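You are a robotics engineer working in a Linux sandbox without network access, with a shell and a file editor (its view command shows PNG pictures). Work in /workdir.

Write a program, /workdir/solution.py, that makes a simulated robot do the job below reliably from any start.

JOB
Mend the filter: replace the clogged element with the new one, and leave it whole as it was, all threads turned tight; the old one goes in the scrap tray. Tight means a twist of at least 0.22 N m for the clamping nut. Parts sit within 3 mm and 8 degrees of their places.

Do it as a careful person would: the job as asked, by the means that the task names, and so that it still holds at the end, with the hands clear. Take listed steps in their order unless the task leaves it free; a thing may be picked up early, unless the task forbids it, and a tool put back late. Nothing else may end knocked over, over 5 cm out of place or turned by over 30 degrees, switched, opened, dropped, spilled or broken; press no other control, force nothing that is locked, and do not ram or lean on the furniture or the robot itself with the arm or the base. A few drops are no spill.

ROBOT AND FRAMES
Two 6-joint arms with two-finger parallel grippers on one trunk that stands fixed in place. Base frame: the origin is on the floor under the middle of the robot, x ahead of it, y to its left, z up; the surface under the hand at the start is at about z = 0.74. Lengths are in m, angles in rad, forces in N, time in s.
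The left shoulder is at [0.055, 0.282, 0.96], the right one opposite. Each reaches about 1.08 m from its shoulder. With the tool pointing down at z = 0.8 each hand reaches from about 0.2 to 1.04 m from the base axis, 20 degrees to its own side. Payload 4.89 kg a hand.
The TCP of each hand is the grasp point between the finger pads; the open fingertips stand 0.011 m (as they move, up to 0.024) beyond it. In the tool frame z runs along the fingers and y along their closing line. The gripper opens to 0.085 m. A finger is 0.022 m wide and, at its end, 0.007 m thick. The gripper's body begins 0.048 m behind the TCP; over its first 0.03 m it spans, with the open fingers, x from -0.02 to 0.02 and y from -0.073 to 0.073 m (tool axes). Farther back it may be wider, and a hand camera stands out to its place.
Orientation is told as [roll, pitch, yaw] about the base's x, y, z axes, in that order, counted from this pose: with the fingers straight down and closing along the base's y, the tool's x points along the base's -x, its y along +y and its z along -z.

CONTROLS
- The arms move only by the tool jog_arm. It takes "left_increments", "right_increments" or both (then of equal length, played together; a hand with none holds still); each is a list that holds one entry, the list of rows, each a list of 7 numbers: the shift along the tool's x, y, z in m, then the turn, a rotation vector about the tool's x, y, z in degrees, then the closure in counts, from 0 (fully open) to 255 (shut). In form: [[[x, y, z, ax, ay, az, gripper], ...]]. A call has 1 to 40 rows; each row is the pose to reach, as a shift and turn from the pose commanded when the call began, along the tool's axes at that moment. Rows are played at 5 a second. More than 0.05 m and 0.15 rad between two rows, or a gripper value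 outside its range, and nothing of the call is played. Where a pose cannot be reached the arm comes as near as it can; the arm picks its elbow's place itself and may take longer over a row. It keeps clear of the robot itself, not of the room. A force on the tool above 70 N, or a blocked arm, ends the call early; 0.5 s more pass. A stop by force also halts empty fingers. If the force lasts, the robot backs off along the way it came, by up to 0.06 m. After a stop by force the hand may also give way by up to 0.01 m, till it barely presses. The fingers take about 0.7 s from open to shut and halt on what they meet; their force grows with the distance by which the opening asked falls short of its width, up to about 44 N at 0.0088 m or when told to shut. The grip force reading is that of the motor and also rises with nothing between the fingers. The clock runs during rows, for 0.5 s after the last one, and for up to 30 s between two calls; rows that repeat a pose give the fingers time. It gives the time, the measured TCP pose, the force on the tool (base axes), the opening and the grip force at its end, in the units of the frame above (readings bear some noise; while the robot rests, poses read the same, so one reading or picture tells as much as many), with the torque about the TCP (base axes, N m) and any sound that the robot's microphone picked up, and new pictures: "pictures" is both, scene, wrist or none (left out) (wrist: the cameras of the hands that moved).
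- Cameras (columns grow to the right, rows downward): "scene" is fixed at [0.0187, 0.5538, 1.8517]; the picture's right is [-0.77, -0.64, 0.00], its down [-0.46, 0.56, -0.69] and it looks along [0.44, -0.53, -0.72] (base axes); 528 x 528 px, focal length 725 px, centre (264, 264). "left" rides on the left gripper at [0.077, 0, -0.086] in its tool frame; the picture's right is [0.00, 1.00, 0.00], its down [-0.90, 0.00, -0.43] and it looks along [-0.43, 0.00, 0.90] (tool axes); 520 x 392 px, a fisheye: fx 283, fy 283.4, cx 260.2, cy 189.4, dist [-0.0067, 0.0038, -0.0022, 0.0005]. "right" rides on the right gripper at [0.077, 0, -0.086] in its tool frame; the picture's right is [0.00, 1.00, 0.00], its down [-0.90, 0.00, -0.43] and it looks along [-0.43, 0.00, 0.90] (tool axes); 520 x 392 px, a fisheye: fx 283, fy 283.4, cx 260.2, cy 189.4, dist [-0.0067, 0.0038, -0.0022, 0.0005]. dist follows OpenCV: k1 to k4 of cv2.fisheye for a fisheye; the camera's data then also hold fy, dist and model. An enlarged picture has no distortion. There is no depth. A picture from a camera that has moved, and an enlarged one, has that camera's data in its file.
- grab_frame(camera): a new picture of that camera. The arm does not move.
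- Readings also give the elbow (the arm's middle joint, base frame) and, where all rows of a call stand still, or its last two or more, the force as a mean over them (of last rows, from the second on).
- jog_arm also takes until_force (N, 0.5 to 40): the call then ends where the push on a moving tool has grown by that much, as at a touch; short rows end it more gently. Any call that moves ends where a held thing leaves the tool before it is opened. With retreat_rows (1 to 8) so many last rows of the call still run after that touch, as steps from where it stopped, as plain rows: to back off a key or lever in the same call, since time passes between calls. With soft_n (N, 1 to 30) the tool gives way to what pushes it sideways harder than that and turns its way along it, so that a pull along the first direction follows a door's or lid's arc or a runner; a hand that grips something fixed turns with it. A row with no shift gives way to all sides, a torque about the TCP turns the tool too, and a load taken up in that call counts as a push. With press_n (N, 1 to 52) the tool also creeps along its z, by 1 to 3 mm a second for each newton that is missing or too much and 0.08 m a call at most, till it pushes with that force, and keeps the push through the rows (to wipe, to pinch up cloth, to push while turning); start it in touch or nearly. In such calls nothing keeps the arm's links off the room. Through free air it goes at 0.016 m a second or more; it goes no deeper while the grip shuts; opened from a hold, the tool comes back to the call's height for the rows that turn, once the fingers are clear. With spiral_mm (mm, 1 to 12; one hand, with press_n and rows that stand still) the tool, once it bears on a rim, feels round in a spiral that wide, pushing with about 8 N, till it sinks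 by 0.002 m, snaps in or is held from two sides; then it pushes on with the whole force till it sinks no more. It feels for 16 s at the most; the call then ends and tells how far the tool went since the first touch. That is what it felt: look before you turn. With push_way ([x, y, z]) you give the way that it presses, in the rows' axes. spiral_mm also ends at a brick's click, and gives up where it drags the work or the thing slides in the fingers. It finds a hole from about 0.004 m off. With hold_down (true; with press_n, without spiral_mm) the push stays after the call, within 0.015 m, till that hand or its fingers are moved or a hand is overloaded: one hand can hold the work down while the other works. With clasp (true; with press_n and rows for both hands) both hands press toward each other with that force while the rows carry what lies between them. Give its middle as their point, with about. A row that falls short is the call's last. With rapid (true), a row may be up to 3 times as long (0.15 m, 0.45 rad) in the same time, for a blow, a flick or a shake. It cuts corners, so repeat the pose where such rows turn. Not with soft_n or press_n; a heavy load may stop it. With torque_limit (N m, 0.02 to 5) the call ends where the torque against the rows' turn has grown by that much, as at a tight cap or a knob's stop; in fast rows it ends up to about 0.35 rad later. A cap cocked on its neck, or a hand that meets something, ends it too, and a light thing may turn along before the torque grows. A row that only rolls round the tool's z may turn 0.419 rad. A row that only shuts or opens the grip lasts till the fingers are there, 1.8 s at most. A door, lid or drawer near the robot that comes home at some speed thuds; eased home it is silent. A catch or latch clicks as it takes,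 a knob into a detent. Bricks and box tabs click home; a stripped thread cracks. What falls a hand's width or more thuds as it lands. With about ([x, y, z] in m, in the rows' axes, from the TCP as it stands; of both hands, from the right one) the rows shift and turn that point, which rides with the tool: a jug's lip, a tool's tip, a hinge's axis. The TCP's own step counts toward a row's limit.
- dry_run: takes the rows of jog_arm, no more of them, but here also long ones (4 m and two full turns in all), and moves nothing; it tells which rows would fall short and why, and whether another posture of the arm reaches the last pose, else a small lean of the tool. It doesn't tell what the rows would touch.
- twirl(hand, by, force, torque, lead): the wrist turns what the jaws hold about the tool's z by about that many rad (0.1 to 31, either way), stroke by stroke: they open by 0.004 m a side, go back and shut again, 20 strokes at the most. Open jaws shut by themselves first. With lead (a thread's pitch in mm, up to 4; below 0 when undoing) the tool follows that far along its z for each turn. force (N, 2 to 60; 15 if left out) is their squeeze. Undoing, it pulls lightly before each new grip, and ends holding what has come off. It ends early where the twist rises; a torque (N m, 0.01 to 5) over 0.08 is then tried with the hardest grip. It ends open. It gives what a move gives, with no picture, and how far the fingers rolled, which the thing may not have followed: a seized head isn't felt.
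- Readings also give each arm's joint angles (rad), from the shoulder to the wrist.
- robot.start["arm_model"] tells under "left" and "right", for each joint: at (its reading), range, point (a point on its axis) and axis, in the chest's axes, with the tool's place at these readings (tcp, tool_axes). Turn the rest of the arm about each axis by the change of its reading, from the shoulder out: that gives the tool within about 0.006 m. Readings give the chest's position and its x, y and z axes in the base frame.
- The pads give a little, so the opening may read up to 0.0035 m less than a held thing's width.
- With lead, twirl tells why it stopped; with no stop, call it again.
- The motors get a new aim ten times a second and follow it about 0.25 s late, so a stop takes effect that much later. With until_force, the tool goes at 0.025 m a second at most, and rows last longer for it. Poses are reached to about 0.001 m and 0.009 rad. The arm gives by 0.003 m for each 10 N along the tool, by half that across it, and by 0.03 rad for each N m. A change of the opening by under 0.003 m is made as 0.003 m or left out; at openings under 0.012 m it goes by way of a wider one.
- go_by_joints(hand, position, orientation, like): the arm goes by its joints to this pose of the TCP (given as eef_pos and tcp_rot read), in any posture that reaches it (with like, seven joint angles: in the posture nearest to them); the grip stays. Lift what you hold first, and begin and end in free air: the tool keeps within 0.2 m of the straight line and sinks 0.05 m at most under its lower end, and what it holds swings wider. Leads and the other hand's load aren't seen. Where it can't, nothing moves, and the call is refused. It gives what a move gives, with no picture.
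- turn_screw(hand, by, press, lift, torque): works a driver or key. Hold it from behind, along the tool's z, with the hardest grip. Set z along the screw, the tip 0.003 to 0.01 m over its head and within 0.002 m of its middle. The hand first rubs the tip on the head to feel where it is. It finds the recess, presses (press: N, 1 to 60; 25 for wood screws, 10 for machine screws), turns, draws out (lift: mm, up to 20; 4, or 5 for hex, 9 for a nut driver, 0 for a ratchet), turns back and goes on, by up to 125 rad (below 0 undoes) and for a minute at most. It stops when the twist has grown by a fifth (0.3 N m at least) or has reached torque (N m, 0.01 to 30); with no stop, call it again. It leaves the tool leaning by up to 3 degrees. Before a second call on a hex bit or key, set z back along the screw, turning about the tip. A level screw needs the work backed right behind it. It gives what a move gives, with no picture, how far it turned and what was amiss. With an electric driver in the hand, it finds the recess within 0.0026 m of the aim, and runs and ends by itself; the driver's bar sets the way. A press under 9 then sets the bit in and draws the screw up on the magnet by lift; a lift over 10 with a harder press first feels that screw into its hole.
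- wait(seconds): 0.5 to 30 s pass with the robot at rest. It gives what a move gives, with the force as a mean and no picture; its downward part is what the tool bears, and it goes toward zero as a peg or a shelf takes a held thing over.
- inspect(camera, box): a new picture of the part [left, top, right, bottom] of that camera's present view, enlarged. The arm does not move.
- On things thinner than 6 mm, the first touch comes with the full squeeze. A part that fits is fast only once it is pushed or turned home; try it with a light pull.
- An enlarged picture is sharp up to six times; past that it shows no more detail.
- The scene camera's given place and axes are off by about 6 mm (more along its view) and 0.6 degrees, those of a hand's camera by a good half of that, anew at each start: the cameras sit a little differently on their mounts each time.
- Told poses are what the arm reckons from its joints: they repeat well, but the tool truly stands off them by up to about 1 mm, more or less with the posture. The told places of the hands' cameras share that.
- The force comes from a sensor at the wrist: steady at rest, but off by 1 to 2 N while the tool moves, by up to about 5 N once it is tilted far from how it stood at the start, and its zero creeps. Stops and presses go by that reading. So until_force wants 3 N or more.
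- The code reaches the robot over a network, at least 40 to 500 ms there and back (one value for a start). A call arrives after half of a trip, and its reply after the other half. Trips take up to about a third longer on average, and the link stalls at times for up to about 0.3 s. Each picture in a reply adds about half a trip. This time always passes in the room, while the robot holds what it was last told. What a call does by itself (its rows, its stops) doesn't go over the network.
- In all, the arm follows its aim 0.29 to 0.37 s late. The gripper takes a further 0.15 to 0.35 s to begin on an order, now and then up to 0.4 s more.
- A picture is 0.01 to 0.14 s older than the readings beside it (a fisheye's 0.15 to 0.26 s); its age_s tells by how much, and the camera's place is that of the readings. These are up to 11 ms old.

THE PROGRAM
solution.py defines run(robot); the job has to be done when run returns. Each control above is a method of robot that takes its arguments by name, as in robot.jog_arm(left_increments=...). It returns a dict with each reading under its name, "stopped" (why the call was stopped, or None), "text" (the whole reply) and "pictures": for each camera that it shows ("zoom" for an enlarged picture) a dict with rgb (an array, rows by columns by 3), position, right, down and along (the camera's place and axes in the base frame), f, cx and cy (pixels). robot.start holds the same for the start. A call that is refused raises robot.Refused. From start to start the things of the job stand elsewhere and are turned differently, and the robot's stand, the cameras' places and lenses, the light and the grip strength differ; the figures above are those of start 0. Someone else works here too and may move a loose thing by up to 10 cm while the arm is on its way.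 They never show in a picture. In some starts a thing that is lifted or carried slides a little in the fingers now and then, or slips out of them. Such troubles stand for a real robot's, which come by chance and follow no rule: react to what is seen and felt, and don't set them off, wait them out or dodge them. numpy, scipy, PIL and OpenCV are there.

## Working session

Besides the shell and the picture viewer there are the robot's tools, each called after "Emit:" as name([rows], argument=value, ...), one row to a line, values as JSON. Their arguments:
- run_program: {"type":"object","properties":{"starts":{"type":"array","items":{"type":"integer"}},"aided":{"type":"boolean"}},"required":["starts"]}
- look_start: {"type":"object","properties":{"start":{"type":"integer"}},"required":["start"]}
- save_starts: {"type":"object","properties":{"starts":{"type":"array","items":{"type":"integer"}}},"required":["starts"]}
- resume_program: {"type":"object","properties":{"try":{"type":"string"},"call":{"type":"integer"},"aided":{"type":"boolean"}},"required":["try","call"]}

Start 0 reads:
time: 0.0
left_eef_pos: [0.6427, 0.264, 1.1124]
left_tcp_rot: [0.0, 0.0, 0.0]
left_wrist_force: [0.0, 0.0, 0.0]
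left_wrist_torque: [0.0, 0.0, 0.0]
left_width: 0.0851
left_finger_force: 0.1
left_joint angles: [0.037, 0.229, 0.0, 1.391, 1.62, 1.571, 0.038]
left_elbow: [0.1561, 0.4088, 1.3741]
right_eef_pos: [0.5057, -0.2421, 1.1594]
right_tcp_rot: [0.0, 0.0, -0.002]
right_wrist_force: [0.0, 0.0, 0.0]
right_wrist_torque: [0.0, 0.0, 0.0]
right_width: 0.0851
right_finger_force: 0.1
right_joint angles: [0.096, -0.072, 0.0, 1.599, 1.525, 1.571, 0.098]
right_elbow: [0.0291, -0.4161, 1.384]
chest position: [0.0001, 0.0001, 0.9601]
chest axes: [[1.0, 0.0, 0.0], [0.0, 1.0, 0.0], [0.0, 0.0, 1.0]]
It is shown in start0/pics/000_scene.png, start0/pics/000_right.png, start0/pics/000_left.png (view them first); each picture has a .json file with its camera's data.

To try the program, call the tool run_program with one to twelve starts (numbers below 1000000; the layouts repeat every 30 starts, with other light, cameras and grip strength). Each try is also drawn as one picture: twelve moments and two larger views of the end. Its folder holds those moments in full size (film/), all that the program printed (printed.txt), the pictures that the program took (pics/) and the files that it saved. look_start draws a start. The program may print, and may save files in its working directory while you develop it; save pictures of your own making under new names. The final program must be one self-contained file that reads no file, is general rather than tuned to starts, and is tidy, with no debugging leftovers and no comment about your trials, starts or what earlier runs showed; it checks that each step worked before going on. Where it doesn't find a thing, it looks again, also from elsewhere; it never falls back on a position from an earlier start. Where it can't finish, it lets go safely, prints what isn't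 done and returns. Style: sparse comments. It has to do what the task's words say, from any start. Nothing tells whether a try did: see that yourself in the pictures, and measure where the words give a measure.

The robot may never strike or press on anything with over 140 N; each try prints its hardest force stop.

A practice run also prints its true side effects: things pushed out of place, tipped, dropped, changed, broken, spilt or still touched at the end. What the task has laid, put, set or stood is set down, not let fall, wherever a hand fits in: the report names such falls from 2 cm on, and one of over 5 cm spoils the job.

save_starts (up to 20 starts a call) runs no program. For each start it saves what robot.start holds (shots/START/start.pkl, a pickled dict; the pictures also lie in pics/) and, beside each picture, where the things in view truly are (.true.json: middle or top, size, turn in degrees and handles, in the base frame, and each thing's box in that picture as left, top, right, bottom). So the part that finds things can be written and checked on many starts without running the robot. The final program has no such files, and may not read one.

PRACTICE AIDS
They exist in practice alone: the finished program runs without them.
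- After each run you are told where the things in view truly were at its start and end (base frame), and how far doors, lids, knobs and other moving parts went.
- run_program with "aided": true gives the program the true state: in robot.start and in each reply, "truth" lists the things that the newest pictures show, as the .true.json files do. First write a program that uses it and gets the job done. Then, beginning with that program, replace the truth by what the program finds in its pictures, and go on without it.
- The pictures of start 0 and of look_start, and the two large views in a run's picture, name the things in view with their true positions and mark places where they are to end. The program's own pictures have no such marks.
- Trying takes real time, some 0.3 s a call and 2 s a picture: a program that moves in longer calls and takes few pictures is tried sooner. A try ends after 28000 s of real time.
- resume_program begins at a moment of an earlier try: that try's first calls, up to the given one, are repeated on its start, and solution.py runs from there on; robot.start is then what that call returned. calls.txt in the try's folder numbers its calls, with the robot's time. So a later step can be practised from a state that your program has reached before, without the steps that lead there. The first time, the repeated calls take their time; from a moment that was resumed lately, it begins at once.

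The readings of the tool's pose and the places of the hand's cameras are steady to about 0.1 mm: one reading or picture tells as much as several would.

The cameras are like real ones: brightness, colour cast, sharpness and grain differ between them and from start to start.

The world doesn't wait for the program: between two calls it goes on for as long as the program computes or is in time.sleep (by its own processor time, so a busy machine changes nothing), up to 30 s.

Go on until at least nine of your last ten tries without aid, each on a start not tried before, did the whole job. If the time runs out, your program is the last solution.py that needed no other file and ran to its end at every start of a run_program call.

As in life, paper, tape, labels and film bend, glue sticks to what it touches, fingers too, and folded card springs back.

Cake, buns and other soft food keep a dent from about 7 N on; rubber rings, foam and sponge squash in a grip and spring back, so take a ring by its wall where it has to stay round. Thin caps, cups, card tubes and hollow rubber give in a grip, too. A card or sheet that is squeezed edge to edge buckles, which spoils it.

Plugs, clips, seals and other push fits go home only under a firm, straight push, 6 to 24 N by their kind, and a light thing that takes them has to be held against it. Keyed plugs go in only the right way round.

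```bash
cd /workdir; ls -laR . | head -50; nproc; free -g; python3 -V; pip list 2>/dev/null | head -50
```

```text
.:
total 16
drwxr-xr-x  4 agent agent 4096 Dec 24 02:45 .
drwxr-xr-x 22 root  root  4096 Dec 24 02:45 ..
drwxr-xr-x  2 agent agent 4096 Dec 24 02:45 pics
drwxr-xr-x  3 agent agent 4096 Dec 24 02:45 start0

./pics:
total 8
drwxr-xr-x 2 agent agent 4096 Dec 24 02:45 .
drwxr-xr-x 4 agent agent 4096 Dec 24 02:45 ..

./start0:
total 12
drwxr-xr-x 3 agent agent 4096 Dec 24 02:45 .
drwxr-xr-x 4 agent agent 4096 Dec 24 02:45 ..
drwxr-xr-x 2 agent agent 4096 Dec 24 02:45 pics

./start0/pics:
total 976
drwxr-xr-x 2 agent agent   4096 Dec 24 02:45 .
drwxr-xr-x 3 agent agent   4096 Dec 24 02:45 ..
-rw-r--r-- 1 agent agent    270 Jan  1  1970 000_left.json
-rw-r--r-- 1 agent agent 288137 Jan  1  1970 000_left.png
-rw-r--r-- 1 agent agent    270 Jan  1  1970 000_right.json
-rw-r--r-- 1 agent agent 267869 Jan  1  1970 000_right.png
-rw-r--r-- 1 agent agent    199 Jan  1  1970 000_scene.json
-rw-r--r-- 1 agent agent 413703 Jan  1  1970 000_scene.png
2
               total        used        free      shared  buff/cache   available
Mem:               3           0           3           0           0           3
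Swap:              0           0           0
Python 3.13.15
```

View /workdir/start0/pics/000_scene.png

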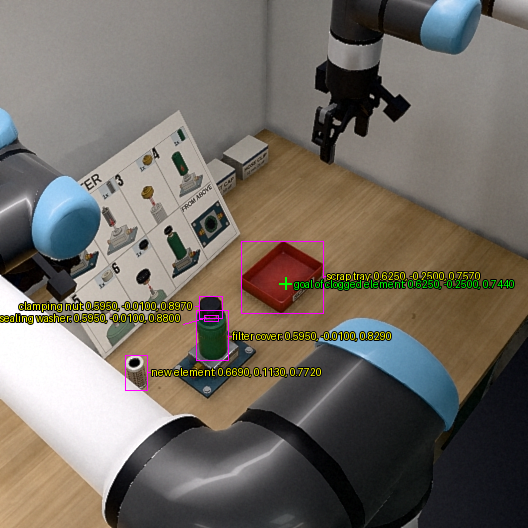

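View /workdir/start0/pics/000_right.png

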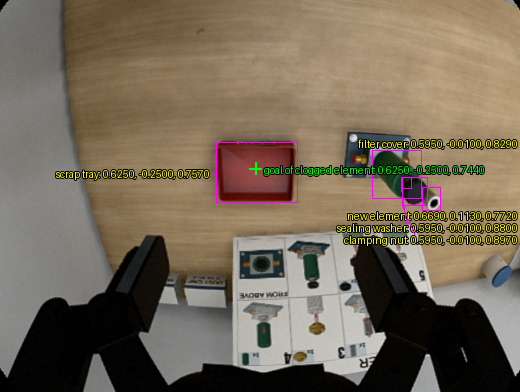

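View /workdir/start0/pics/000_left.png

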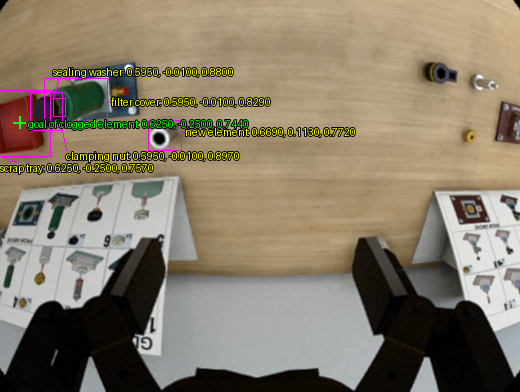

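Emit:
save_starts(starts=[0,1,2,3,4,5,6,7,8,9,10,11,12,13,14,15,16,17,18,19])

```text
shots/0: start.pkl, pics/000_scene.true.json, pics/000_right.true.json, pics/000_left.true.json
shots/1: start.pkl, pics/000_scene.true.json, pics/000_right.true.json, pics/000_left.true.json
shots/2: start.pkl, pics/000_scene.true.json, pics/000_right.true.json, pics/000_left.true.json
shots/3: start.pkl, pics/000_scene.true.json, pics/000_right.true.json, pics/000_left.true.json
shots/4: start.pkl, pics/000_scene.true.json, pics/000_right.true.json, pics/000_left.true.json
shots/5: start.pkl, pics/000_scene.true.json, pics/000_right.true.json, pics/000_left.true.json
shots/6: start.pkl, pics/000_scene.true.json, pics/000_right.true.json, pics/000_left.true.json
shots/7: start.pkl, pics/000_scene.true.json, pics/000_right.true.json, pics/000_left.true.json
shots/8: start.pkl, pics/000_scene.true.json, pics/000_right.true.json, pics/000_left.true.json
shots/9: start.pkl, pics/000_scene.true.json, pics/000_right.true.json, pics/000_left.true.json
shots/10: start.pkl, pics/000_scene.true.json, pics/000_right.true.json, pics/000_left.true.json
shots/11: start.pkl, pics/000_scene.true.json, pics/000_right.true.json, pics/000_left.true.json
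shots/12: start.pkl, pics/000_scene.true.json, pics/000_right.true.json, pics/000_left.true.json
shots/13: start.pkl, pics/000_scene.true.json, pics/000_right.true.json, pics/000_left.true.json
shots/14: start.pkl, pics/000_scene.true.json, pics/000_right.true.json, pics/000_left.true.json
shots/15: start.pkl, pics/000_scene.true.json, pics/000_right.true.json, pics/000_left.true.json
shots/16: start.pkl, pics/000_scene.true.json, pics/000_right.true.json, pics/000_left.true.json
shots/17: start.pkl, pics/000_scene.true.json, pics/000_right.true.json, pics/000_left.true.json
shots/18: start.pkl, pics/000_scene.true.json, pics/000_right.true.json, pics/000_left.true.json
shots/19: start.pkl, pics/000_scene.true.json, pics/000_right.true.json, pics/000_left.true.json
```

```bash
cd /workdir; cat start0/pics/*.json; python3 -c "
import numpy, scipy, cv2, PIL; print(numpy.__version__, scipy.__version__, cv2.__version__, PIL.__version__)"; python3 -c "import matplotlib; print(matplotlib.__version__)"
```

```text
{"position": [0.566, 0.2638, 1.1986], "right": [-0.0012, 1.0, -0.0006], "down": [0.9025, 0.0013, 0.4307], "along": [0.4307, -0.0, -0.9025], "f": 283.0, "cx": 260.2, "cy": 189.4, "fy": 283.4, "dist": [-0.0067, 0.0038, -0.0022, 0.0005], "model": "fisheye", "age_s": 0.195}{"position": [0.4283, -0.2421, 1.2456], "right": [0.0011, 1.0, 0.0006], "down": [0.9024, -0.0013, 0.431], "along": [0.431, 0.0001, -0.9024], "f": 283.0, "cx": 260.2, "cy": 189.4, "fy": 283.4, "dist": [-0.0067, 0.0038, -0.0022, 0.0005], "model": "fisheye", "age_s": 0.19}{"position": [0.0187, 0.5538, 1.8517], "right": [-0.7704, -0.6375, 0.0], "down": [-0.4606, 0.5567, -0.6913], "along": [0.4407, -0.5326, -0.7226], "f": 725.3, "cx": 264.0, "cy": 264.0, "age_s": 0.044}2.3.5 1.16.1 4.12.0 12.3.0Traceback (most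 recent call last):
  File "<string>", line 1, in <module>
    import matplotlib; print(matplotlib.__version__)
    ^^^^^^^^^^^^^^^^^
ModuleNotFoundError: No module named 'matplotlib'
```

Emit:
save_starts(starts=[20,21,22,23,24,25,26,27,28,29])

```text
shots/20: start.pkl, pics/000_scene.true.json, pics/000_right.true.json, pics/000_left.true.json
shots/21: start.pkl, pics/000_scene.true.json, pics/000_right.true.json, pics/000_left.true.json
shots/22: start.pkl, pics/000_scene.true.json, pics/000_right.true.json, pics/000_left.true.json
shots/23: start.pkl, pics/000_scene.true.json, pics/000_right.true.json, pics/000_left.true.json
shots/24: start.pkl, pics/000_scene.true.json, pics/000_right.true.json, pics/000_left.true.json
shots/25: start.pkl, pics/000_scene.true.json, pics/000_right.true.json, pics/000_left.true.json
shots/26: start.pkl, pics/000_scene.true.json, pics/000_right.true.json, pics/000_left.true.json
shots/27: start.pkl, pics/000_scene.true.json, pics/000_right.true.json, pics/000_left.true.json
shots/28: start.pkl, pics/000_scene.true.json, pics/000_right.true.json, pics/000_left.true.json
shots/29: start.pkl, pics/000_scene.true.json, pics/000_right.true.json, pics/000_left.true.json
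```

```bash
cd /workdir; ls -R shots/0; cat shots/0/pics/*.true.json; python3 -c "
import pickle
d=pickle.load(open('shots/0/start.pkl','rb'))
for k,v in d.items():
    if k=='pictures':
        for c,p in v.items(): print(c,{a:(b if a!='rgb' else b.shape) for a,b in p.items()})
    else: print(k,':',v)
"
```

```text
shots/0:
pics
start.pkl

shots/0/pics:
000_left.json
000_left.png
000_left.true.json
000_right.json
000_right.png
000_right.true.json
000_scene.json
000_scene.png
000_scene.true.json
{"time_s": 0.0, "things": [{"name": "new element", "centre": [0.669, 0.113, 0.772], "size": [0.032, 0.032, 0.064], "yaw": 125.0, "tilt": 0, "foot_top_z": [0.74, 0.804], "box": [148, 120, 181, 150]}, {"name": "filter cover", "centre": [0.595, -0.01, 0.829], "size": [0.052, 0.052, 0.094], "yaw": -90.0, "tilt": 0, "foot_top_z": [0.782, 0.876], "box": [44, 78, 107, 127]}, {"name": "sealing washer", "centre": [0.595, -0.01, 0.88], "size": [0.023, 0.023, 0.009], "yaw": -90.0, "tilt": 0, "foot_top_z": [0.876, 0.885], "box": [53, 98, 65, 116]}, {"name": "clamping nut", "centre": [0.595, -0.01, 0.897], "size": [0.038, 0.038, 0.025], "yaw": -90.0, "tilt": 0, "foot_top_z": [0.885, 0.91], "box": [30, 92, 62, 130]}, {"name": "scrap tray", "top": [0.625, -0.25, 0.744], "size": [0.134, 0.104], "yaw": -90.0}, {"name": "scrap tray", "centre": [0.625, -0.25, 0.757], "size": [0.14, 0.11, 0.035], "yaw": -90.0, "tilt": 0, "foot_top_z": [0.74, 0.775], "box": [-17, 90, 50, 156]}]}{"time_s": 0.0, "things": [{"name": "new element", "centre": [0.669, 0.113, 0.772], "size": [0.032, 0.032, 0.064], "yaw": 125.0, "tilt": 0, "foot_top_z": [0.74, 0.804], "box": [422, 187, 440, 210]}, {"name": "filter cover", "centre": [0.595, -0.01, 0.829], "size": [0.052, 0.052, 0.094], "yaw": -90.0, "tilt": 0, "foot_top_z":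 [0.782, 0.876], "box": [372, 150, 421, 198]}, {"name": "sealing washer", "centre": [0.595, -0.01, 0.88], "size": [0.023, 0.023, 0.009], "yaw": -90.0, "tilt": 0, "foot_top_z": [0.876, 0.885], "box": [401, 177, 411, 188]}, {"name": "clamping nut", "centre": [0.595, -0.01, 0.897], "size": [0.038, 0.038, 0.025], "yaw": -90.0, "tilt": 0, "foot_top_z": [0.885, 0.91], "box": [402, 177, 427, 205]}, {"name": "scrap tray", "top": [0.625, -0.25, 0.744], "size": [0.134, 0.104], "yaw": -90.0}, {"name": "scrap tray", "centre": [0.625, -0.25, 0.757], "size": [0.14, 0.11, 0.035], "yaw": -90.0, "tilt": 0, "foot_top_z": [0.74, 0.775], "box": [216, 142, 297, 202]}]}{"time_s": 0.0, "things": [{"name": "new element", "centre": [0.669, 0.113, 0.772], "size": [0.032, 0.032, 0.064], "yaw": 125.0, "tilt": 0, "foot_top_z": [0.74, 0.804], "box": [125, 355, 147, 390]}, {"name": "filter cover", "centre": [0.595, -0.01, 0.829], "size": [0.052, 0.052, 0.094], "yaw": -90.0, "tilt": 0, "foot_top_z": [0.782, 0.876], "box": [196, 310, 228, 360]}, {"name": "sealing washer", "centre": [0.595, -0.01, 0.88], "size": [0.023, 0.023, 0.009], "yaw": -90.0, "tilt": 0, "foot_top_z": [0.876, 0.885], "box": [204, 315, 218, 321]}, {"name": "clamping nut", "centre": [0.595, -0.01, 0.897], "size": [0.038, 0.038, 0.025], "yaw": -90.0, "tilt": 0, "foot_top_z": [0.885, 0.91], "box": [199, 296, 222, 318]}, {"name": "scrap tray", "top": [0.625, -0.25, 0.744], "size": [0.134, 0.104], "yaw": -90.0}, {"name": "scrap tray", "centre": [0.625, -0.25, 0.757], "size": [0.14, 0.11, 0.035], "yaw": -90.0, "tilt": 0, "foot_top_z": [0.74, 0.775], "box": [241, 241, 323, 313]}]}stopped : None
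text : time: 0.0
left_eef_pos: [0.6427, 0.264, 1.1124]
left_tcp_rot: [0.0, 0.0, 0.0]
left_wrist_force: [0.0, 0.0, 0.0]
left_wrist_torque: [0.0, 0.0, 0.0]
left_width: 0.0851
left_finger_force: 0.1
left_joint angles: [0.037, 0.229, 0.0, 1.391, 1.62, 1.571, 0.038]
left_elbow: [0.1561, 0.4088, 1.3741]
right_eef_pos: [0.5057, -0.2421, 1.1594]
right_tcp_rot: [0.0, 0.0, -0.002]
right_wrist_force: [0.0, 0.0, 0.0]
right_wrist_torque: [0.0, 0.0, 0.0]
right_width: 0.0851
right_finger_force: 0.1
right_joint angles: [0.096, -0.072, 0.0, 1.599, 1.525, 1.571, 0.098]
right_elbow: [0.0291, -0.4161, 1.384]
chest position: [0.0001, 0.0001, 0.9601]
chest axes: [[1.0, 0.0, 0.0], [0.0, 1.0, 0.0], [0.0, 0.0, 1.0]]
time : 0.0
left_eef_pos : [0.6427, 0.264, 1.1124]
left_tcp_rot : [0.0, 0.0, 0.0]
left_wrist_force : [0.0, 0.0, 0.0]
left_wrist_torque : [0.0, 0.0, 0.0]
left_width : 0.0851
left_finger_force : 0.1
left_joint angles : [0.037, 0.229, 0.0, 1.391, 1.62, 1.571, 0.038]
left_elbow : [0.1561, 0.4088, 1.3741]
right_eef_pos : [0.5057, -0.2421, 1.1594]
right_tcp_rot : [0.0, 0.0, -0.002]
right_wrist_force : [0.0, 0.0, 0.0]
right_wrist_torque : [0.0, 0.0, 0.0]
right_width : 0.0851
right_finger_force : 0.1
right_joint angles : [0.096, -0.072, 0.0, 1.599, 1.525, 1.571, 0.098]
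right_elbow : [0.0291, -0.4161, 1.384]
chest position : [0.0001, 0.0001, 0.9601]
chest axes : [[1.0, 0.0, 0.0], [0.0, 1.0, 0.0], [0.0, 0.0, 1.0]]
scene {'position': array([0.0187, 0.5538, 1.8517]), 'right': array([-0.7704, -0.6375,  0.    ]), 'down': array([-0.4606,  0.5567, -0.6913]), 'along': array([ 0.4407, -0.5326, -0.7226]), 'f': 725.3, 'cx': 264.0, 'cy': 264.0, 'age_s': 0.044, 'rgb': (528, 528, 3)}
right {'position': array([ 0.4283, -0.2421,  1.2456]), 'right': array([1.1e-03, 1.0e+00, 6.0e-04]), 'down': array([ 0.9024, -0.0013,  0.431 ]), 'along': array([ 4.310e-01,  1.000e-04, -9.024e-01]), 'f': 283.0, 'cx': 260.2, 'cy': 189.4, 'fy': 283.4, 'dist': array([-0.0067,  0.0038, -0.0022,  0.0005]), 'model': 'fisheye', 'age_s': 0.19, 'rgb': (392, 520, 3)}
left {'position': array([0.566 , 0.2638, 1.1986]), 'right': array([-1.2e-03,  1.0e+00, -6.0e-04]), 'down': array([0.9025, 0.0013, 0.4307]), 'along': array([ 0.4307, -0.    , -0.9025]), 'f': 283.0, 'cx': 260.2, 'cy': 189.4, 'fy': 283.4, 'dist': array([-0.0067,  0.0038, -0.0022,  0.0005]), 'model': 'fisheye', 'age_s': 0.195, 'rgb': (392, 520, 3)}
arm_model : {'left': {'at': [0.03735, 0.22934, 0.0, 1.3912, 1.62001, 1.57027, 0.03805], 'range': [[-2.96706, 2.96706], [-1.65806, 1.95477], [0.0, 0.0], [0.03491, 2.86234], [-1.15192, 4.76475], [-2.96706, 2.96706], [-3.05433, 3.05433]], 'point': [[0.06, 0.42, 0.0], [0.0549, 0.2821, 0.0], [0.0549, 0.2821, 0.0], [0.1563, 0.4094, 0.4139], [0.5475, 0.3948, 0.3944], [0.5428, 0.2679, 0.3944], [0.6427, 0.2641, 0.2943]], 'axis': [[0.0, 0.0, -1.0], [0.0373, 0.9993, 0.0], [0.0, 0.0, 0.0], [0.0373, 0.9993, 0.0], [-0.0373, -0.9993, 0.0], [0.9993, -0.0373, -0.0006], [0.0006, 0.0005, 1.0]], 'slides': [False, False, False, False, False, False, False], 'tcp': [0.6426, 0.264, 0.1523], 'tool_axes':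 [[-1.0, -0.0008, 0.0006], [-0.0008, 1.0, -0.0005], [-0.0006, -0.0005, -1.0]]}, 'right': {'at': [0.09669, -0.07208, 0.0, 1.59837, 1.52612, 1.57027, 0.09809], 'range': [[-2.96706, 2.96706], [-1.65806, 1.95477], [0.0, 0.0], [0.03491, 2.86234], [-1.15192, 4.76475], [-2.96706, 2.96706], [-3.05433, 3.05433]], 'point': [[0.06, -0.42, 0.0], [0.0467, -0.2826, 0.0], [0.0467, -0.2826, 0.0], [0.0289, -0.416, 0.4239], [0.4186, -0.3782, 0.4414], [0.4064, -0.2518, 0.4414], [0.5059, -0.2421, 0.3414]], 'axis': [[0.0, 0.0, 1.0], [-0.0966, 0.9953, 0.0], [0.0, 0.0, 0.0], [-0.0966, 0.9953, 0.0], [0.0966, -0.9953, 0.0], [-0.9953, -0.0966, 0.0001], [-0.0002, 0.0005, -1.0]], 'slides': [False, False, False, False, False, False, False], 'tcp': [0.5059, -0.242, 0.1993], 'tool_axes': [[-1.0, 0.0013, 0.0002], [0.0013, 1.0, 0.0005], [-0.0002, 0.0005, -1.0]]}}
```

```bash
cd /workdir; mkdir -p dev; cat > dev/tab.py <<'E'
import json,pickle,glob
for s in range(30):
    T={}
    for c in ['scene','left','right']:
        for t in json.load(open(f'shots/{s}/pics/000_{c}.true.json'))['things']:
            if 'centre' in t: T[t['name']]=t
    d=pickle.load(open(f'shots/{s}/start.pkl','rb'))
    print(s,'L',d['left_eef_pos'],d['left_tcp_rot'],'R',d['right_eef_pos'],d['right_tcp_rot'],'cam',d['pictures']['scene']['position'], d['chest position'])
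    for k,t in T.items(): print('    ',k,t['centre'],t['size'],t['yaw'],t['tilt'],t['foot_top_z'])
E
python3 dev/tab.py
python3 -c "
from PIL import Image
for part in range(3):
    im=Image.new('RGB',(528*4,528*3))
    for i in range(10):
        s=part*10+i
        im.paste(Image.open(f'shots/{s}/pics/000_scene.png'),((i%4)*528,(i//4)*528))
    im.save(f'dev/scenes{part}.png')
"
```

```text
0 L [0.6427, 0.264, 1.1124] [0.0, 0.0, 0.0] R [0.5057, -0.2421, 1.1594] [0.0, 0.0, -0.002] cam [0.0187 0.5538 1.8517] [0.0001, 0.0001, 0.9601]
     new element [0.669, 0.113, 0.772] [0.032, 0.032, 0.064] 125.0 0 [0.74, 0.804]
     filter cover [0.595, -0.01, 0.829] [0.052, 0.052, 0.094] -90.0 0 [0.782, 0.876]
     sealing washer [0.595, -0.01, 0.88] [0.023, 0.023, 0.009] -90.0 0 [0.876, 0.885]
     clamping nut [0.595, -0.01, 0.897] [0.038, 0.038, 0.025] -90.0 0 [0.885, 0.91]
     scrap tray [0.625, -0.25, 0.757] [0.14, 0.11, 0.035] -90.0 0 [0.74, 0.775]
1 L [0.616, 0.2046, 1.1052] [0.0, 0.0, 0.0] R [0.6372, -0.2257, 1.0952] [0.0, 0.0, 0.0] cam [0.0619 0.1101 2.0817] [-0.0, -0.0001, 0.96]
     new element [0.523, 0.095, 0.772] [0.032, 0.032, 0.064] 150.0 0 [0.74, 0.804]
     filter cover [0.595, 0.04, 0.829] [0.052, 0.052, 0.094] -90.0 0 [0.782, 0.876]
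     sealing washer [0.595, 0.04, 0.88] [0.023, 0.023, 0.009] -90.0 0 [0.876, 0.885]
     clamping nut [0.595, 0.04, 0.897] [0.038, 0.038, 0.025] -90.0 0 [0.885, 0.91]
     leaflet [0.779, 0.124, 0.873] [0.42, 0.193, 0.265] -83.0 0 [0.74, 1.005]
     scrap tray [0.625, -0.2, 0.757] [0.14, 0.11, 0.035] -90.0 0 [0.74, 0.775]
2 L [0.527, 0.1888, 1.1873] [0.0, 0.002, 0.002] R [0.6265, -0.2932, 1.1116] [0.0, 0.0, 0.0] cam [ 0.2816 -0.0175  1.714 ] [-0.0001, 0.0001, 0.9601]
     new element [0.677, 0.203, 0.772] [0.032, 0.032, 0.064] 61.0 0 [0.74, 0.804]
     filter cover [0.645, 0.04, 0.829] [0.052, 0.052, 0.094] -90.0 0 [0.782, 0.876]
     sealing washer [0.645, 0.04, 0.88] [0.023, 0.023, 0.009] -90.0 0 [0.876, 0.885]
     clamping nut [0.645, 0.04, 0.897] [0.038, 0.038, 0.025] -90.0 0 [0.885, 0.91]
     scrap tray [0.675, -0.2, 0.757] [0.14, 0.11, 0.035] -90.0 0 [0.74, 0.775]
3 L [0.5285, 0.1866, 1.1085] [0.0, 0.0, 0.0] R [0.536, -0.1642, 1.1728] [0.0, 0.0, 0.0] cam [ 0.1824 -0.0174  2.0557] [-0.0, -0.0001, 0.9599]
     new element [0.631, 0.174, 0.772] [0.032, 0.032, 0.064] -177.0 0 [0.74, 0.804]
     filter cover [0.695, 0.04, 0.829] [0.052, 0.052, 0.094] -90.0 0 [0.782, 0.876]
     clamping nut [0.695, 0.04, 0.897] [0.038, 0.038, 0.025] -90.0 0 [0.885, 0.91]
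4 L [0.5894, 0.2673, 1.0965] [0.0, 0.0, 0.002] R [0.5344, -0.1699, 1.1476] [0.0, -0.002, 0.0] cam [ 0.3279 -0.0109  1.7678] [-0.0001, 0.0001, 0.9601]
     new element [0.653, 0.169, 0.772] [0.032, 0.032, 0.064] 126.0 0 [0.74, 0.804]
     filter cover [0.595, 0.04, 0.829] [0.052, 0.052, 0.094] -90.0 0 [0.782, 0.876]
     sealing washer [0.595, 0.04, 0.88] [0.023, 0.023, 0.009] -90.0 0 [0.876, 0.885]
     clamping nut [0.595, 0.04, 0.897] [0.038, 0.038, 0.025] -90.0 0 [0.885, 0.91]
     scrap tray [0.625, -0.2, 0.757] [0.14, 0.11, 0.035] -90.0 0 [0.74, 0.775]
     leaflet [0.831, 0.039, 0.873] [0.42, 0.193, 0.265] -87.0 0 [0.74, 1.005]
5 L [0.6086, 0.2396, 1.1245] [0.002, 0.002, 0.0] R [0.5358, -0.2906, 1.1032] [0.0, 0.0, 0.0] cam [ 0.3606 -0.218   1.7642] [0.0002, -0.0001, 0.9603]
     new element [0.608, 0.128, 0.772] [0.032, 0.032, 0.064] 128.0 0 [0.74, 0.804]
     filter cover [0.645, -0.01, 0.829] [0.052, 0.052, 0.094] -90.0 0 [0.782, 0.876]
     sealing washer [0.645, -0.01, 0.88] [0.023, 0.023, 0.009] -90.0 0 [0.876, 0.885]
     clamping nut [0.645, -0.01, 0.897] [0.038, 0.038, 0.025] -90.0 0 [0.885, 0.91]
     scrap tray [0.675, -0.25, 0.757] [0.14, 0.11, 0.035] -90.0 0 [0.74, 0.775]
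6 L [0.5442, 0.3339, 1.1885] [0.0, 0.0, 0.002] R [0.5381, -0.1561, 1.1236] [0.0, 0.0, 0.0] cam [0.1127 0.8264 1.6866] [-0.0, -0.0001, 0.9599]
     new element [0.774, 0.294, 0.772] [0.032, 0.032, 0.064] -109.0 0 [0.74, 0.804]
     filter cover [0.695, 0.04, 0.829] [0.052, 0.052, 0.094] -90.0 0 [0.782, 0.876]
     sealing washer [0.695, 0.04, 0.88] [0.023, 0.023, 0.009] -90.0 0 [0.876, 0.885]
     clamping nut [0.695, 0.04, 0.897] [0.038, 0.038, 0.025] -90.0 0 [0.885, 0.91]
     scrap tray [0.725, -0.2, 0.757] [0.14, 0.11, 0.035] -90.0 0 [0.74, 0.775]
7 L [0.526, 0.1933, 1.1573] [0.0, 0.0, -0.002] R [0.5079, -0.2369, 1.1847] [0.0, -0.002, 0.002] cam [0.2991 0.0566 1.7999] [-0.0, 0.0, 0.96]
     new element [0.558, 0.29, 0.772] [0.032, 0.032, 0.064] -129.0 0 [0.74, 0.804]
     filter cover [0.645, -0.01, 0.829] [0.052, 0.052, 0.094] -90.0 0 [0.782, 0.876]
     sealing washer [0.645, -0.01, 0.88] [0.023, 0.023, 0.009] -90.0 0 [0.876, 0.885]
     clamping nut [0.645, -0.01, 0.897] [0.038, 0.038, 0.025] -90.0 0 [0.885, 0.91]
8 L [0.5035, 0.2457, 1.1304] [0.0, 0.0, 0.0] R [0.46, -0.1163, 1.1843] [0.0, -0.002, 0.0] cam [0.3556 0.1078 1.7698] [-0.0, 0.0001, 0.96]
     new element [0.664, 0.296, 0.772] [0.032, 0.032, 0.064] 101.0 0 [0.74, 0.804]
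     filter cover [0.645, 0.04, 0.829] [0.052, 0.052, 0.094] -90.0 0 [0.782, 0.876]
     sealing washer [0.645, 0.04, 0.88] [0.023, 0.023, 0.009] -90.0 0 [0.876, 0.885]
     clamping nut [0.645, 0.04, 0.897] [0.038, 0.038, 0.025] -90.0 0 [0.885, 0.91]
9 L [0.5326, 0.1748, 1.1457] [0.0, 0.0, 0.002] R [0.5169, -0.3319, 1.109] [0.0, 0.0, 0.0] cam [ 0.1412 -0.1582  2.1207] [0.0001, 0.0001, 0.9599]
     new element [0.492, 0.047, 0.772] [0.032, 0.032, 0.064] -67.0 0 [0.74, 0.804]
     filter cover [0.595, -0.06, 0.829] [0.052, 0.052, 0.094] -90.0 0 [0.782, 0.876]
     sealing washer [0.595, -0.06, 0.88] [0.023, 0.023, 0.009] -90.0 0 [0.876, 0.885]
     clamping nut [0.595, -0.06, 0.897] [0.038, 0.038, 0.025] -90.0 0 [0.885, 0.91]
     scrap tray [0.625, -0.3, 0.757] [0.14, 0.11, 0.035] -90.0 0 [0.74, 0.775]
10 L [0.5664, 0.2516, 1.1291] [0.0, 0.0, 0.0] R [0.6306, -0.2576, 1.1121] [0.0, 0.0, 0.0] cam [ 0.1933 -0.0682  2.082 ] [0.0, 0.0, 0.96]
     new element [0.755, 0.26, 0.772] [0.032, 0.032, 0.064] 31.0 0 [0.74, 0.804]
     filter cover [0.645, 0.04, 0.829] [0.052, 0.052, 0.094] -90.0 0 [0.782, 0.876]
     sealing washer [0.645, 0.04, 0.88] [0.023, 0.023, 0.009] -90.0 0 [0.876, 0.885]
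     clamping nut [0.645, 0.04, 0.897] [0.038, 0.038, 0.025] -90.0 0 [0.885, 0.91]
     scrap tray [0.675, -0.2, 0.757] [0.14, 0.11, 0.035] -90.0 0 [0.74, 0.775]
     leaflet [0.881, -0.021, 0.873] [0.42, 0.193, 0.265] -90.0 0 [0.74, 1.005]
11 L [0.5123, 0.2275, 1.1412] [0.0, 0.0, 0.0] R [0.5156, -0.2203, 1.1774] [-0.002, 0.0, -0.002] cam [ 0.3881 -0.0853  1.7538] [0.0, -0.0001, 0.96]
     new element [0.616, 0.172, 0.772] [0.032, 0.032, 0.064] -110.0 0 [0.74, 0.804]
     filter cover [0.695, 0.04, 0.829] [0.052, 0.052, 0.094] -90.0 0 [0.782, 0.876]
     sealing washer [0.695, 0.04, 0.88] [0.023, 0.023, 0.009] -90.0 0 [0.876, 0.885]
     clamping nut [0.695, 0.04, 0.897] [0.038, 0.038, 0.025] -90.0 0 [0.885, 0.91]
12 L [0.5033, 0.2468, 1.1282] [0.0, 0.0, 0.0] R [0.5209, -0.2065, 1.1311] [0.002, -0.002, 0.0] cam [ 0.3619 -0.0538  1.7354] [-0.0, 0.0, 0.9601]
     new element [0.731, 0.151, 0.772] [0.032, 0.032, 0.064] -104.0 0 [0.74, 0.804]
     filter cover [0.695, 0.04, 0.829] [0.052, 0.052, 0.094] -90.0 0 [0.782, 0.876]
     sealing washer [0.695, 0.04, 0.88] [0.023, 0.023, 0.009] -90.0 0 [0.876, 0.885]
     clamping nut [0.695, 0.04, 0.897] [0.038, 0.038, 0.025] -90.0 0 [0.885, 0.91]
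     scrap tray [0.725, -0.2, 0.757] [0.14, 0.11, 0.035] -90.0 0 [0.74, 0.775]
13 L [0.5612, 0.2003, 1.1563] [-0.002, -0.004, 0.0] R [0.5679, -0.2528, 1.0929] [0.002, 0.0, -0.002] cam [ 0.3172 -0.0799  1.7977] [-0.0001, -0.0001, 0.96]
     new element [0.507, 0.002, 0.772] [0.032, 0.032, 0.064] 17.0 0 [0.74, 0.804]
     filter cover [0.595, 0.04, 0.829] [0.052, 0.052, 0.094] -90.0 0 [0.782, 0.876]
     sealing washer [0.595, 0.04, 0.88] [0.023, 0.023, 0.009] -90.0 0 [0.876, 0.885]
     clamping nut [0.595, 0.04, 0.897] [0.038, 0.038, 0.025] -90.0 0 [0.885, 0.91]
     scrap tray [0.625, -0.2, 0.757] [0.14, 0.11, 0.035] -90.0 0 [0.74, 0.775]
14 L [0.6067, 0.2305, 1.0977] [0.0, 0.0, 0.0] R [0.5325, -0.1751, 1.0903] [0.0, 0.0, 0.0] cam [0.2931 0.1168 1.7379] [-0.0, 0.0002, 0.96]
     new element [0.674, 0.154, 0.772] [0.032, 0.032, 0.064] 154.0 0 [0.74, 0.804]
     filter cover [0.595, 0.04, 0.829] [0.052, 0.052, 0.094] -90.0 0 [0.782, 0.876]
     sealing washer [0.595, 0.04, 0.88] [0.023, 0.023, 0.009] -90.0 0 [0.876, 0.885]
     clamping nut [0.595, 0.04, 0.897] [0.038, 0.038, 0.025] -90.0 0 [0.885, 0.91]
     scrap tray [0.625, -0.2, 0.757] [0.14, 0.11, 0.035] -90.0 0 [0.74, 0.775]
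     leaflet [0.86, 0.075, 0.873] [0.42, 0.193, 0.265] -91.0 0 [0.74, 1.005]
15 L [0.5268, 0.2856, 1.1695] [0.0, -0.002, 0.0] R [0.5227, -0.2026, 1.1784] [0.0, 0.0, 0.0] cam [-0.4953  1.2854  2.2503] [0.0001, 0.0, 0.9599]
     new element [0.664, 0.144, 0.772] [0.032, 0.032, 0.064] -52.0 0 [0.74, 0.804]
     filter cover [0.595, 0.04, 0.829] [0.052, 0.052, 0.094] -90.0 0 [0.782, 0.876]
     sealing washer [0.595, 0.04, 0.88] [0.023, 0.023, 0.009] -90.0 0 [0.876, 0.885]
     clamping nut [0.595, 0.04, 0.897] [0.038, 0.038, 0.025] -90.0 0 [0.885, 0.91]
     scrap tray [0.625, -0.2, 0.757] [0.14, 0.11, 0.035] -90.0 0 [0.74, 0.775]
16 L [0.533, 0.1739, 1.1471] [0.0, 0.0, 0.0] R [0.4981, -0.258, 1.1806] [-0.002, 0.0, -0.002] cam [ 0.2251 -0.1086  1.754 ] [-0.0001, 0.0, 0.96]
     new element [0.569, 0.187, 0.772] [0.032, 0.032, 0.064] 21.0 0 [0.74, 0.804]
     filter cover [0.645, -0.01, 0.829] [0.052, 0.052, 0.094] -90.0 0 [0.782, 0.876]
     sealing washer [0.645, -0.01, 0.88] [0.023, 0.023, 0.009] -90.0 0 [0.876, 0.885]
     clamping nut [0.645, -0.01, 0.897] [0.038, 0.038, 0.025] -90.0 0 [0.885, 0.91]
17 L [0.5166, 0.2175, 1.1143] [0.001, 0.0, -0.005] R [0.5316, -0.1776, 1.1341] [-0.002, 0.002, 0.005] cam [ 0.2327 -0.0658  1.7256] [-0.0002, -0.0001, 0.9599]
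     new element [0.633, 0.239, 0.772] [0.032, 0.032, 0.064] -139.0 0 [0.74, 0.804]
     filter cover [0.595, 0.04, 0.829] [0.052, 0.052, 0.094] -90.0 0 [0.782, 0.876]
     sealing washer [0.595, 0.04, 0.88] [0.023, 0.023, 0.009] -90.0 0 [0.876, 0.885]
     clamping nut [0.595, 0.04, 0.897] [0.038, 0.038, 0.025] -90.0 0 [0.885, 0.91]
     scrap tray [0.625, -0.2, 0.757] [0.14, 0.11, 0.035] -90.0 0 [0.74, 0.775]
     leaflet [0.842, 0.152, 0.873] [0.42, 0.193, 0.265] -81.0 0 [0.74, 1.005]
18 L [0.5058, 0.3124, 1.186] [-0.002, 0.002, 0.0] R [0.516, -0.219, 1.141] [0.0, 0.002, 0.0] cam [ 0.3277 -0.0273  1.7784] [0.0, -0.0003, 0.96]
     new element [0.713, 0.243, 0.772] [0.032, 0.032, 0.064] -108.0 0 [0.74, 0.804]
     filter cover [0.595, 0.04, 0.829] [0.052, 0.052, 0.094] -90.0 0 [0.782, 0.876]
     sealing washer [0.595, 0.04, 0.88] [0.023, 0.023, 0.009] -90.0 0 [0.876, 0.885]
     clamping nut [0.595, 0.04, 0.897] [0.038, 0.038, 0.025] -90.0 0 [0.885, 0.91]
     scrap tray [0.625, -0.2, 0.757] [0.14, 0.11, 0.035] -90.0 0 [0.74, 0.775]
19 L [0.5214, 0.2055, 1.1509] [0.0, 0.0, 0.0] R [0.5066, -0.2398, 1.1693] [0.0, 0.002, 0.0] cam [0.2357 0.0164 1.7408] [-0.0002, 0.0001, 0.96]
     new element [0.557, 0.197, 0.772] [0.032, 0.032, 0.064] 26.0 0 [0.74, 0.804]
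     filter cover [0.595, 0.04, 0.829] [0.052, 0.052, 0.094] -90.0 0 [0.782, 0.876]
     sealing washer [0.595, 0.04, 0.88] [0.023, 0.023, 0.009] -90.0 0 [0.876, 0.885]
     clamping nut [0.595, 0.04, 0.897] [0.038, 0.038, 0.025] -90.0 0 [0.885, 0.91]
     scrap tray [0.625, -0.2, 0.757] [0.14, 0.11, 0.035] -90.0 0 [0.74, 0.775]
20 L [0.565, 0.2678, 1.0986] [0.0, 0.0, 0.0] R [0.5574, -0.2106, 1.1208] [0.0, 0.0, 0.0] cam [0.2865 0.0125 1.7674] [0.0, -0.0, 0.96]
     new element [0.674, 0.13, 0.772] [0.032, 0.032, 0.064] 91.0 0 [0.74, 0.804]
     filter cover [0.595, 0.04, 0.829] [0.052, 0.052, 0.094] -90.0 0 [0.782, 0.876]
     sealing washer [0.595, 0.04, 0.88] [0.023, 0.023, 0.009] -90.0 0 [0.876, 0.885]
     clamping nut [0.595, 0.04, 0.897] [0.038, 0.038, 0.025] -90.0 0 [0.885, 0.91]
     scrap tray [0.625, -0.2, 0.757] [0.14, 0.11, 0.035] -90.0 0 [0.74, 0.775]
     leaflet [0.817, 0.131, 0.873] [0.42, 0.193, 0.265] -93.0 0 [0.74, 1.005]
21 L [0.5134, 0.2244, 1.1944] [0.0, 0.0, 0.002] R [0.599, -0.2213, 1.0886] [0.002, -0.002, -0.001] cam [0.3974 0.1168 1.7538] [0.0001, -0.0001, 0.9601]
     new element [0.646, 0.16, 0.772] [0.032, 0.032, 0.064] 160.0 0 [0.74, 0.804]
     filter cover [0.695, 0.04, 0.829] [0.052, 0.052, 0.094] -90.0 0 [0.782, 0.876]
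     sealing washer [0.695, 0.04, 0.88] [0.023, 0.023, 0.009] -90.0 0 [0.876, 0.885]
     clamping nut [0.695, 0.04, 0.897] [0.038, 0.038, 0.025] -90.0 0 [0.885, 0.91]
     scrap tray [0.725, -0.2, 0.757] [0.14, 0.11, 0.035] -90.0 0 [0.74, 0.775]
22 L [0.5098, 0.2329, 1.1735] [0.0, 0.0, 0.0] R [0.533, -0.173, 1.0958] [0.002, 0.0, 0.0] cam [0.3336 0.21   1.7643] [-0.0001, 0.0, 0.96]
     new element [0.53, 0.11, 0.772] [0.032, 0.032, 0.064] -163.0 0 [0.74, 0.804]
     filter cover [0.695, 0.04, 0.829] [0.052, 0.052, 0.094] -90.0 0 [0.782, 0.876]
     sealing washer [0.695, 0.04, 0.88] [0.023, 0.023, 0.009] -90.0 0 [0.876, 0.885]
     clamping nut [0.695, 0.04, 0.897] [0.038, 0.038, 0.025] -90.0 0 [0.885, 0.91]
     scrap tray [0.725, -0.2, 0.757] [0.14, 0.11, 0.035] -90.0 0 [0.74, 0.775]
23 L [0.5778, 0.197, 1.1541] [0.0, 0.0, 0.002] R [0.5513, -0.2909, 1.1178] [0.0, 0.002, 0.0] cam [0.4629 0.5813 1.5035] [-0.0001, -0.0001, 0.96]
     new element [0.853, 0.172, 0.772] [0.032, 0.032, 0.064] 141.0 0 [0.74, 0.804]
     filter cover [0.745, -0.01, 0.829] [0.052, 0.052, 0.094] -90.0 0 [0.782, 0.876]
     sealing washer [0.745, -0.01, 0.88] [0.023, 0.023, 0.009] -90.0 0 [0.876, 0.885]
     clamping nut [0.745, -0.01, 0.897] [0.038, 0.038, 0.025] -90.0 0 [0.885, 0.91]
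     scrap tray [0.775, -0.25, 0.757] [0.14, 0.11, 0.035] -90.0 0 [0.74, 0.775]
24 L [0.5251, 0.1964, 1.1272] [0.0, 0.0, 0.0] R [0.5379, -0.1571, 1.1166] [0.0, 0.0, 0.0] cam [0.2185 0.002  1.7138] [-0.0001, -0.0002, 0.96]
     new element [0.654, 0.193, 0.772] [0.032, 0.032, 0.064] -93.0 0 [0.74, 0.804]
     filter cover [0.595, 0.04, 0.829] [0.052, 0.052, 0.094] -90.0 0 [0.782, 0.876]
     sealing washer [0.595, 0.04, 0.88] [0.023, 0.023, 0.009] -90.0 0 [0.876, 0.885]
     clamping nut [0.595, 0.04, 0.897] [0.038, 0.038, 0.025] -90.0 0 [0.885, 0.91]
     scrap tray [0.625, -0.2, 0.757] [0.14, 0.11, 0.035] -90.0 0 [0.74, 0.775]
     leaflet [0.824, 0.032, 0.873] [0.42, 0.193, 0.265] -89.0 0 [0.74, 1.005]
25 L [0.5214, 0.2065, 1.1942] [0.0, -0.002, 0.0] R [0.6151, -0.2014, 1.1183] [0.002, 0.0, 0.0] cam [ 0.2686 -0.0269  1.7913] [-0.0, -0.0002, 0.9601]
     new element [0.548, -0.001, 0.772] [0.032, 0.032, 0.064] 129.0 0 [0.74, 0.804]
     filter cover [0.645, 0.04, 0.829] [0.052, 0.052, 0.094] -90.0 0 [0.782, 0.876]
     sealing washer [0.645, 0.04, 0.88] [0.023, 0.023, 0.009] -90.0 0 [0.876, 0.885]
     clamping nut [0.645, 0.04, 0.897] [0.038, 0.038, 0.025] -90.0 0 [0.885, 0.91]
     scrap tray [0.675, -0.2, 0.757] [0.14, 0.11, 0.035] -90.0 0 [0.74, 0.775]
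26 L [0.5839, 0.3396, 1.0902] [-0.002, 0.0, 0.0] R [0.5786, -0.2137, 1.1587] [0.0, 0.0, -0.002] cam [ 0.0479 -0.2934  1.5902] [0.0001, 0.0, 0.9601]
     new element [0.555, 0.249, 0.772] [0.032, 0.032, 0.064] 10.0 0 [0.74, 0.804]
     filter cover [0.595, 0.04, 0.829] [0.052, 0.052, 0.094] -90.0 0 [0.782, 0.876]
     sealing washer [0.595, 0.04, 0.88] [0.023, 0.023, 0.009] -90.0 0 [0.876, 0.885]
     clamping nut [0.595, 0.04, 0.897] [0.038, 0.038, 0.025] -90.0 0 [0.885, 0.91]
     scrap tray [0.625, -0.2, 0.757] [0.14, 0.11, 0.035] -90.0 0 [0.74, 0.775]
     round coil [0.555, 0.629, 0.758] [0.063, 0.036, 0.036] -90.0 0 [0.74, 0.776]
27 L [0.5216, 0.2059, 1.1339] [0.0, 0.0, 0.0] R [0.5024, -0.2489, 1.1228] [0.0, 0.0, 0.0] cam [ 0.2582 -0.1478  1.7933] [-0.0002, -0.0002, 0.96]
     new element [0.551, 0.203, 0.772] [0.032, 0.032, 0.064] -85.0 0 [0.74, 0.804]
     filter cover [0.595, -0.06, 0.829] [0.052, 0.052, 0.094] -90.0 0 [0.782, 0.876]
     sealing washer [0.595, -0.06, 0.88] [0.023, 0.023, 0.009] -90.0 0 [0.876, 0.885]
     clamping nut [0.595, -0.06, 0.897] [0.038, 0.038, 0.025] -90.0 0 [0.885, 0.91]
     scrap tray [0.625, -0.3, 0.757] [0.14, 0.11, 0.035] -90.0 0 [0.74, 0.775]
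28 L [0.505, 0.2432, 1.1518] [0.0, 0.0, 0.0] R [0.5894, -0.1614, 1.1232] [0.0, 0.0, 0.0] cam [ 0.3589 -0.0293  1.7634] [0.0, -0.0001, 0.96]
     new element [0.642, 0.204, 0.772] [0.032, 0.032, 0.064] 1.0 0 [0.74, 0.804]
     filter cover [0.595, 0.04, 0.829] [0.052, 0.052, 0.094] -90.0 0 [0.782, 0.876]
     sealing washer [0.595, 0.04, 0.88] [0.023, 0.023, 0.009] -90.0 0 [0.876, 0.885]
     clamping nut [0.595, 0.04, 0.897] [0.038, 0.038, 0.025] -90.0 0 [0.885, 0.91]
     scrap tray [0.625, -0.2, 0.757] [0.14, 0.11, 0.035] -90.0 0 [0.74, 0.775]
     leaflet [0.851, 0.015, 0.873] [0.42, 0.193, 0.265] -90.0 0 [0.74, 1.005]
29 L [0.5097, 0.2334, 1.1502] [-0.002, 0.0, 0.0] R [0.6369, -0.22, 1.1003] [0.0, 0.0, 0.0] cam [ 0.2704 -0.1623  1.7184] [-0.0, 0.0, 0.96]
     new element [0.655, 0.182, 0.772] [0.032, 0.032, 0.064] -55.0 0 [0.74, 0.804]
     filter cover [0.595, 0.04, 0.829] [0.052, 0.052, 0.094] -90.0 0 [0.782, 0.876]
     sealing washer [0.595, 0.04, 0.88] [0.023, 0.023, 0.009] -90.0 0 [0.876, 0.885]
     clamping nut [0.595, 0.04, 0.897] [0.038, 0.038, 0.025] -90.0 0 [0.885, 0.91]
     scrap tray [0.625, -0.2, 0.757] [0.14, 0.11, 0.035] -90.0 0 [0.74, 0.775]
     leaflet [0.828, -0.011, 0.873] [0.42, 0.193, 0.265] -82.0 0 [0.74, 1.005]
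```

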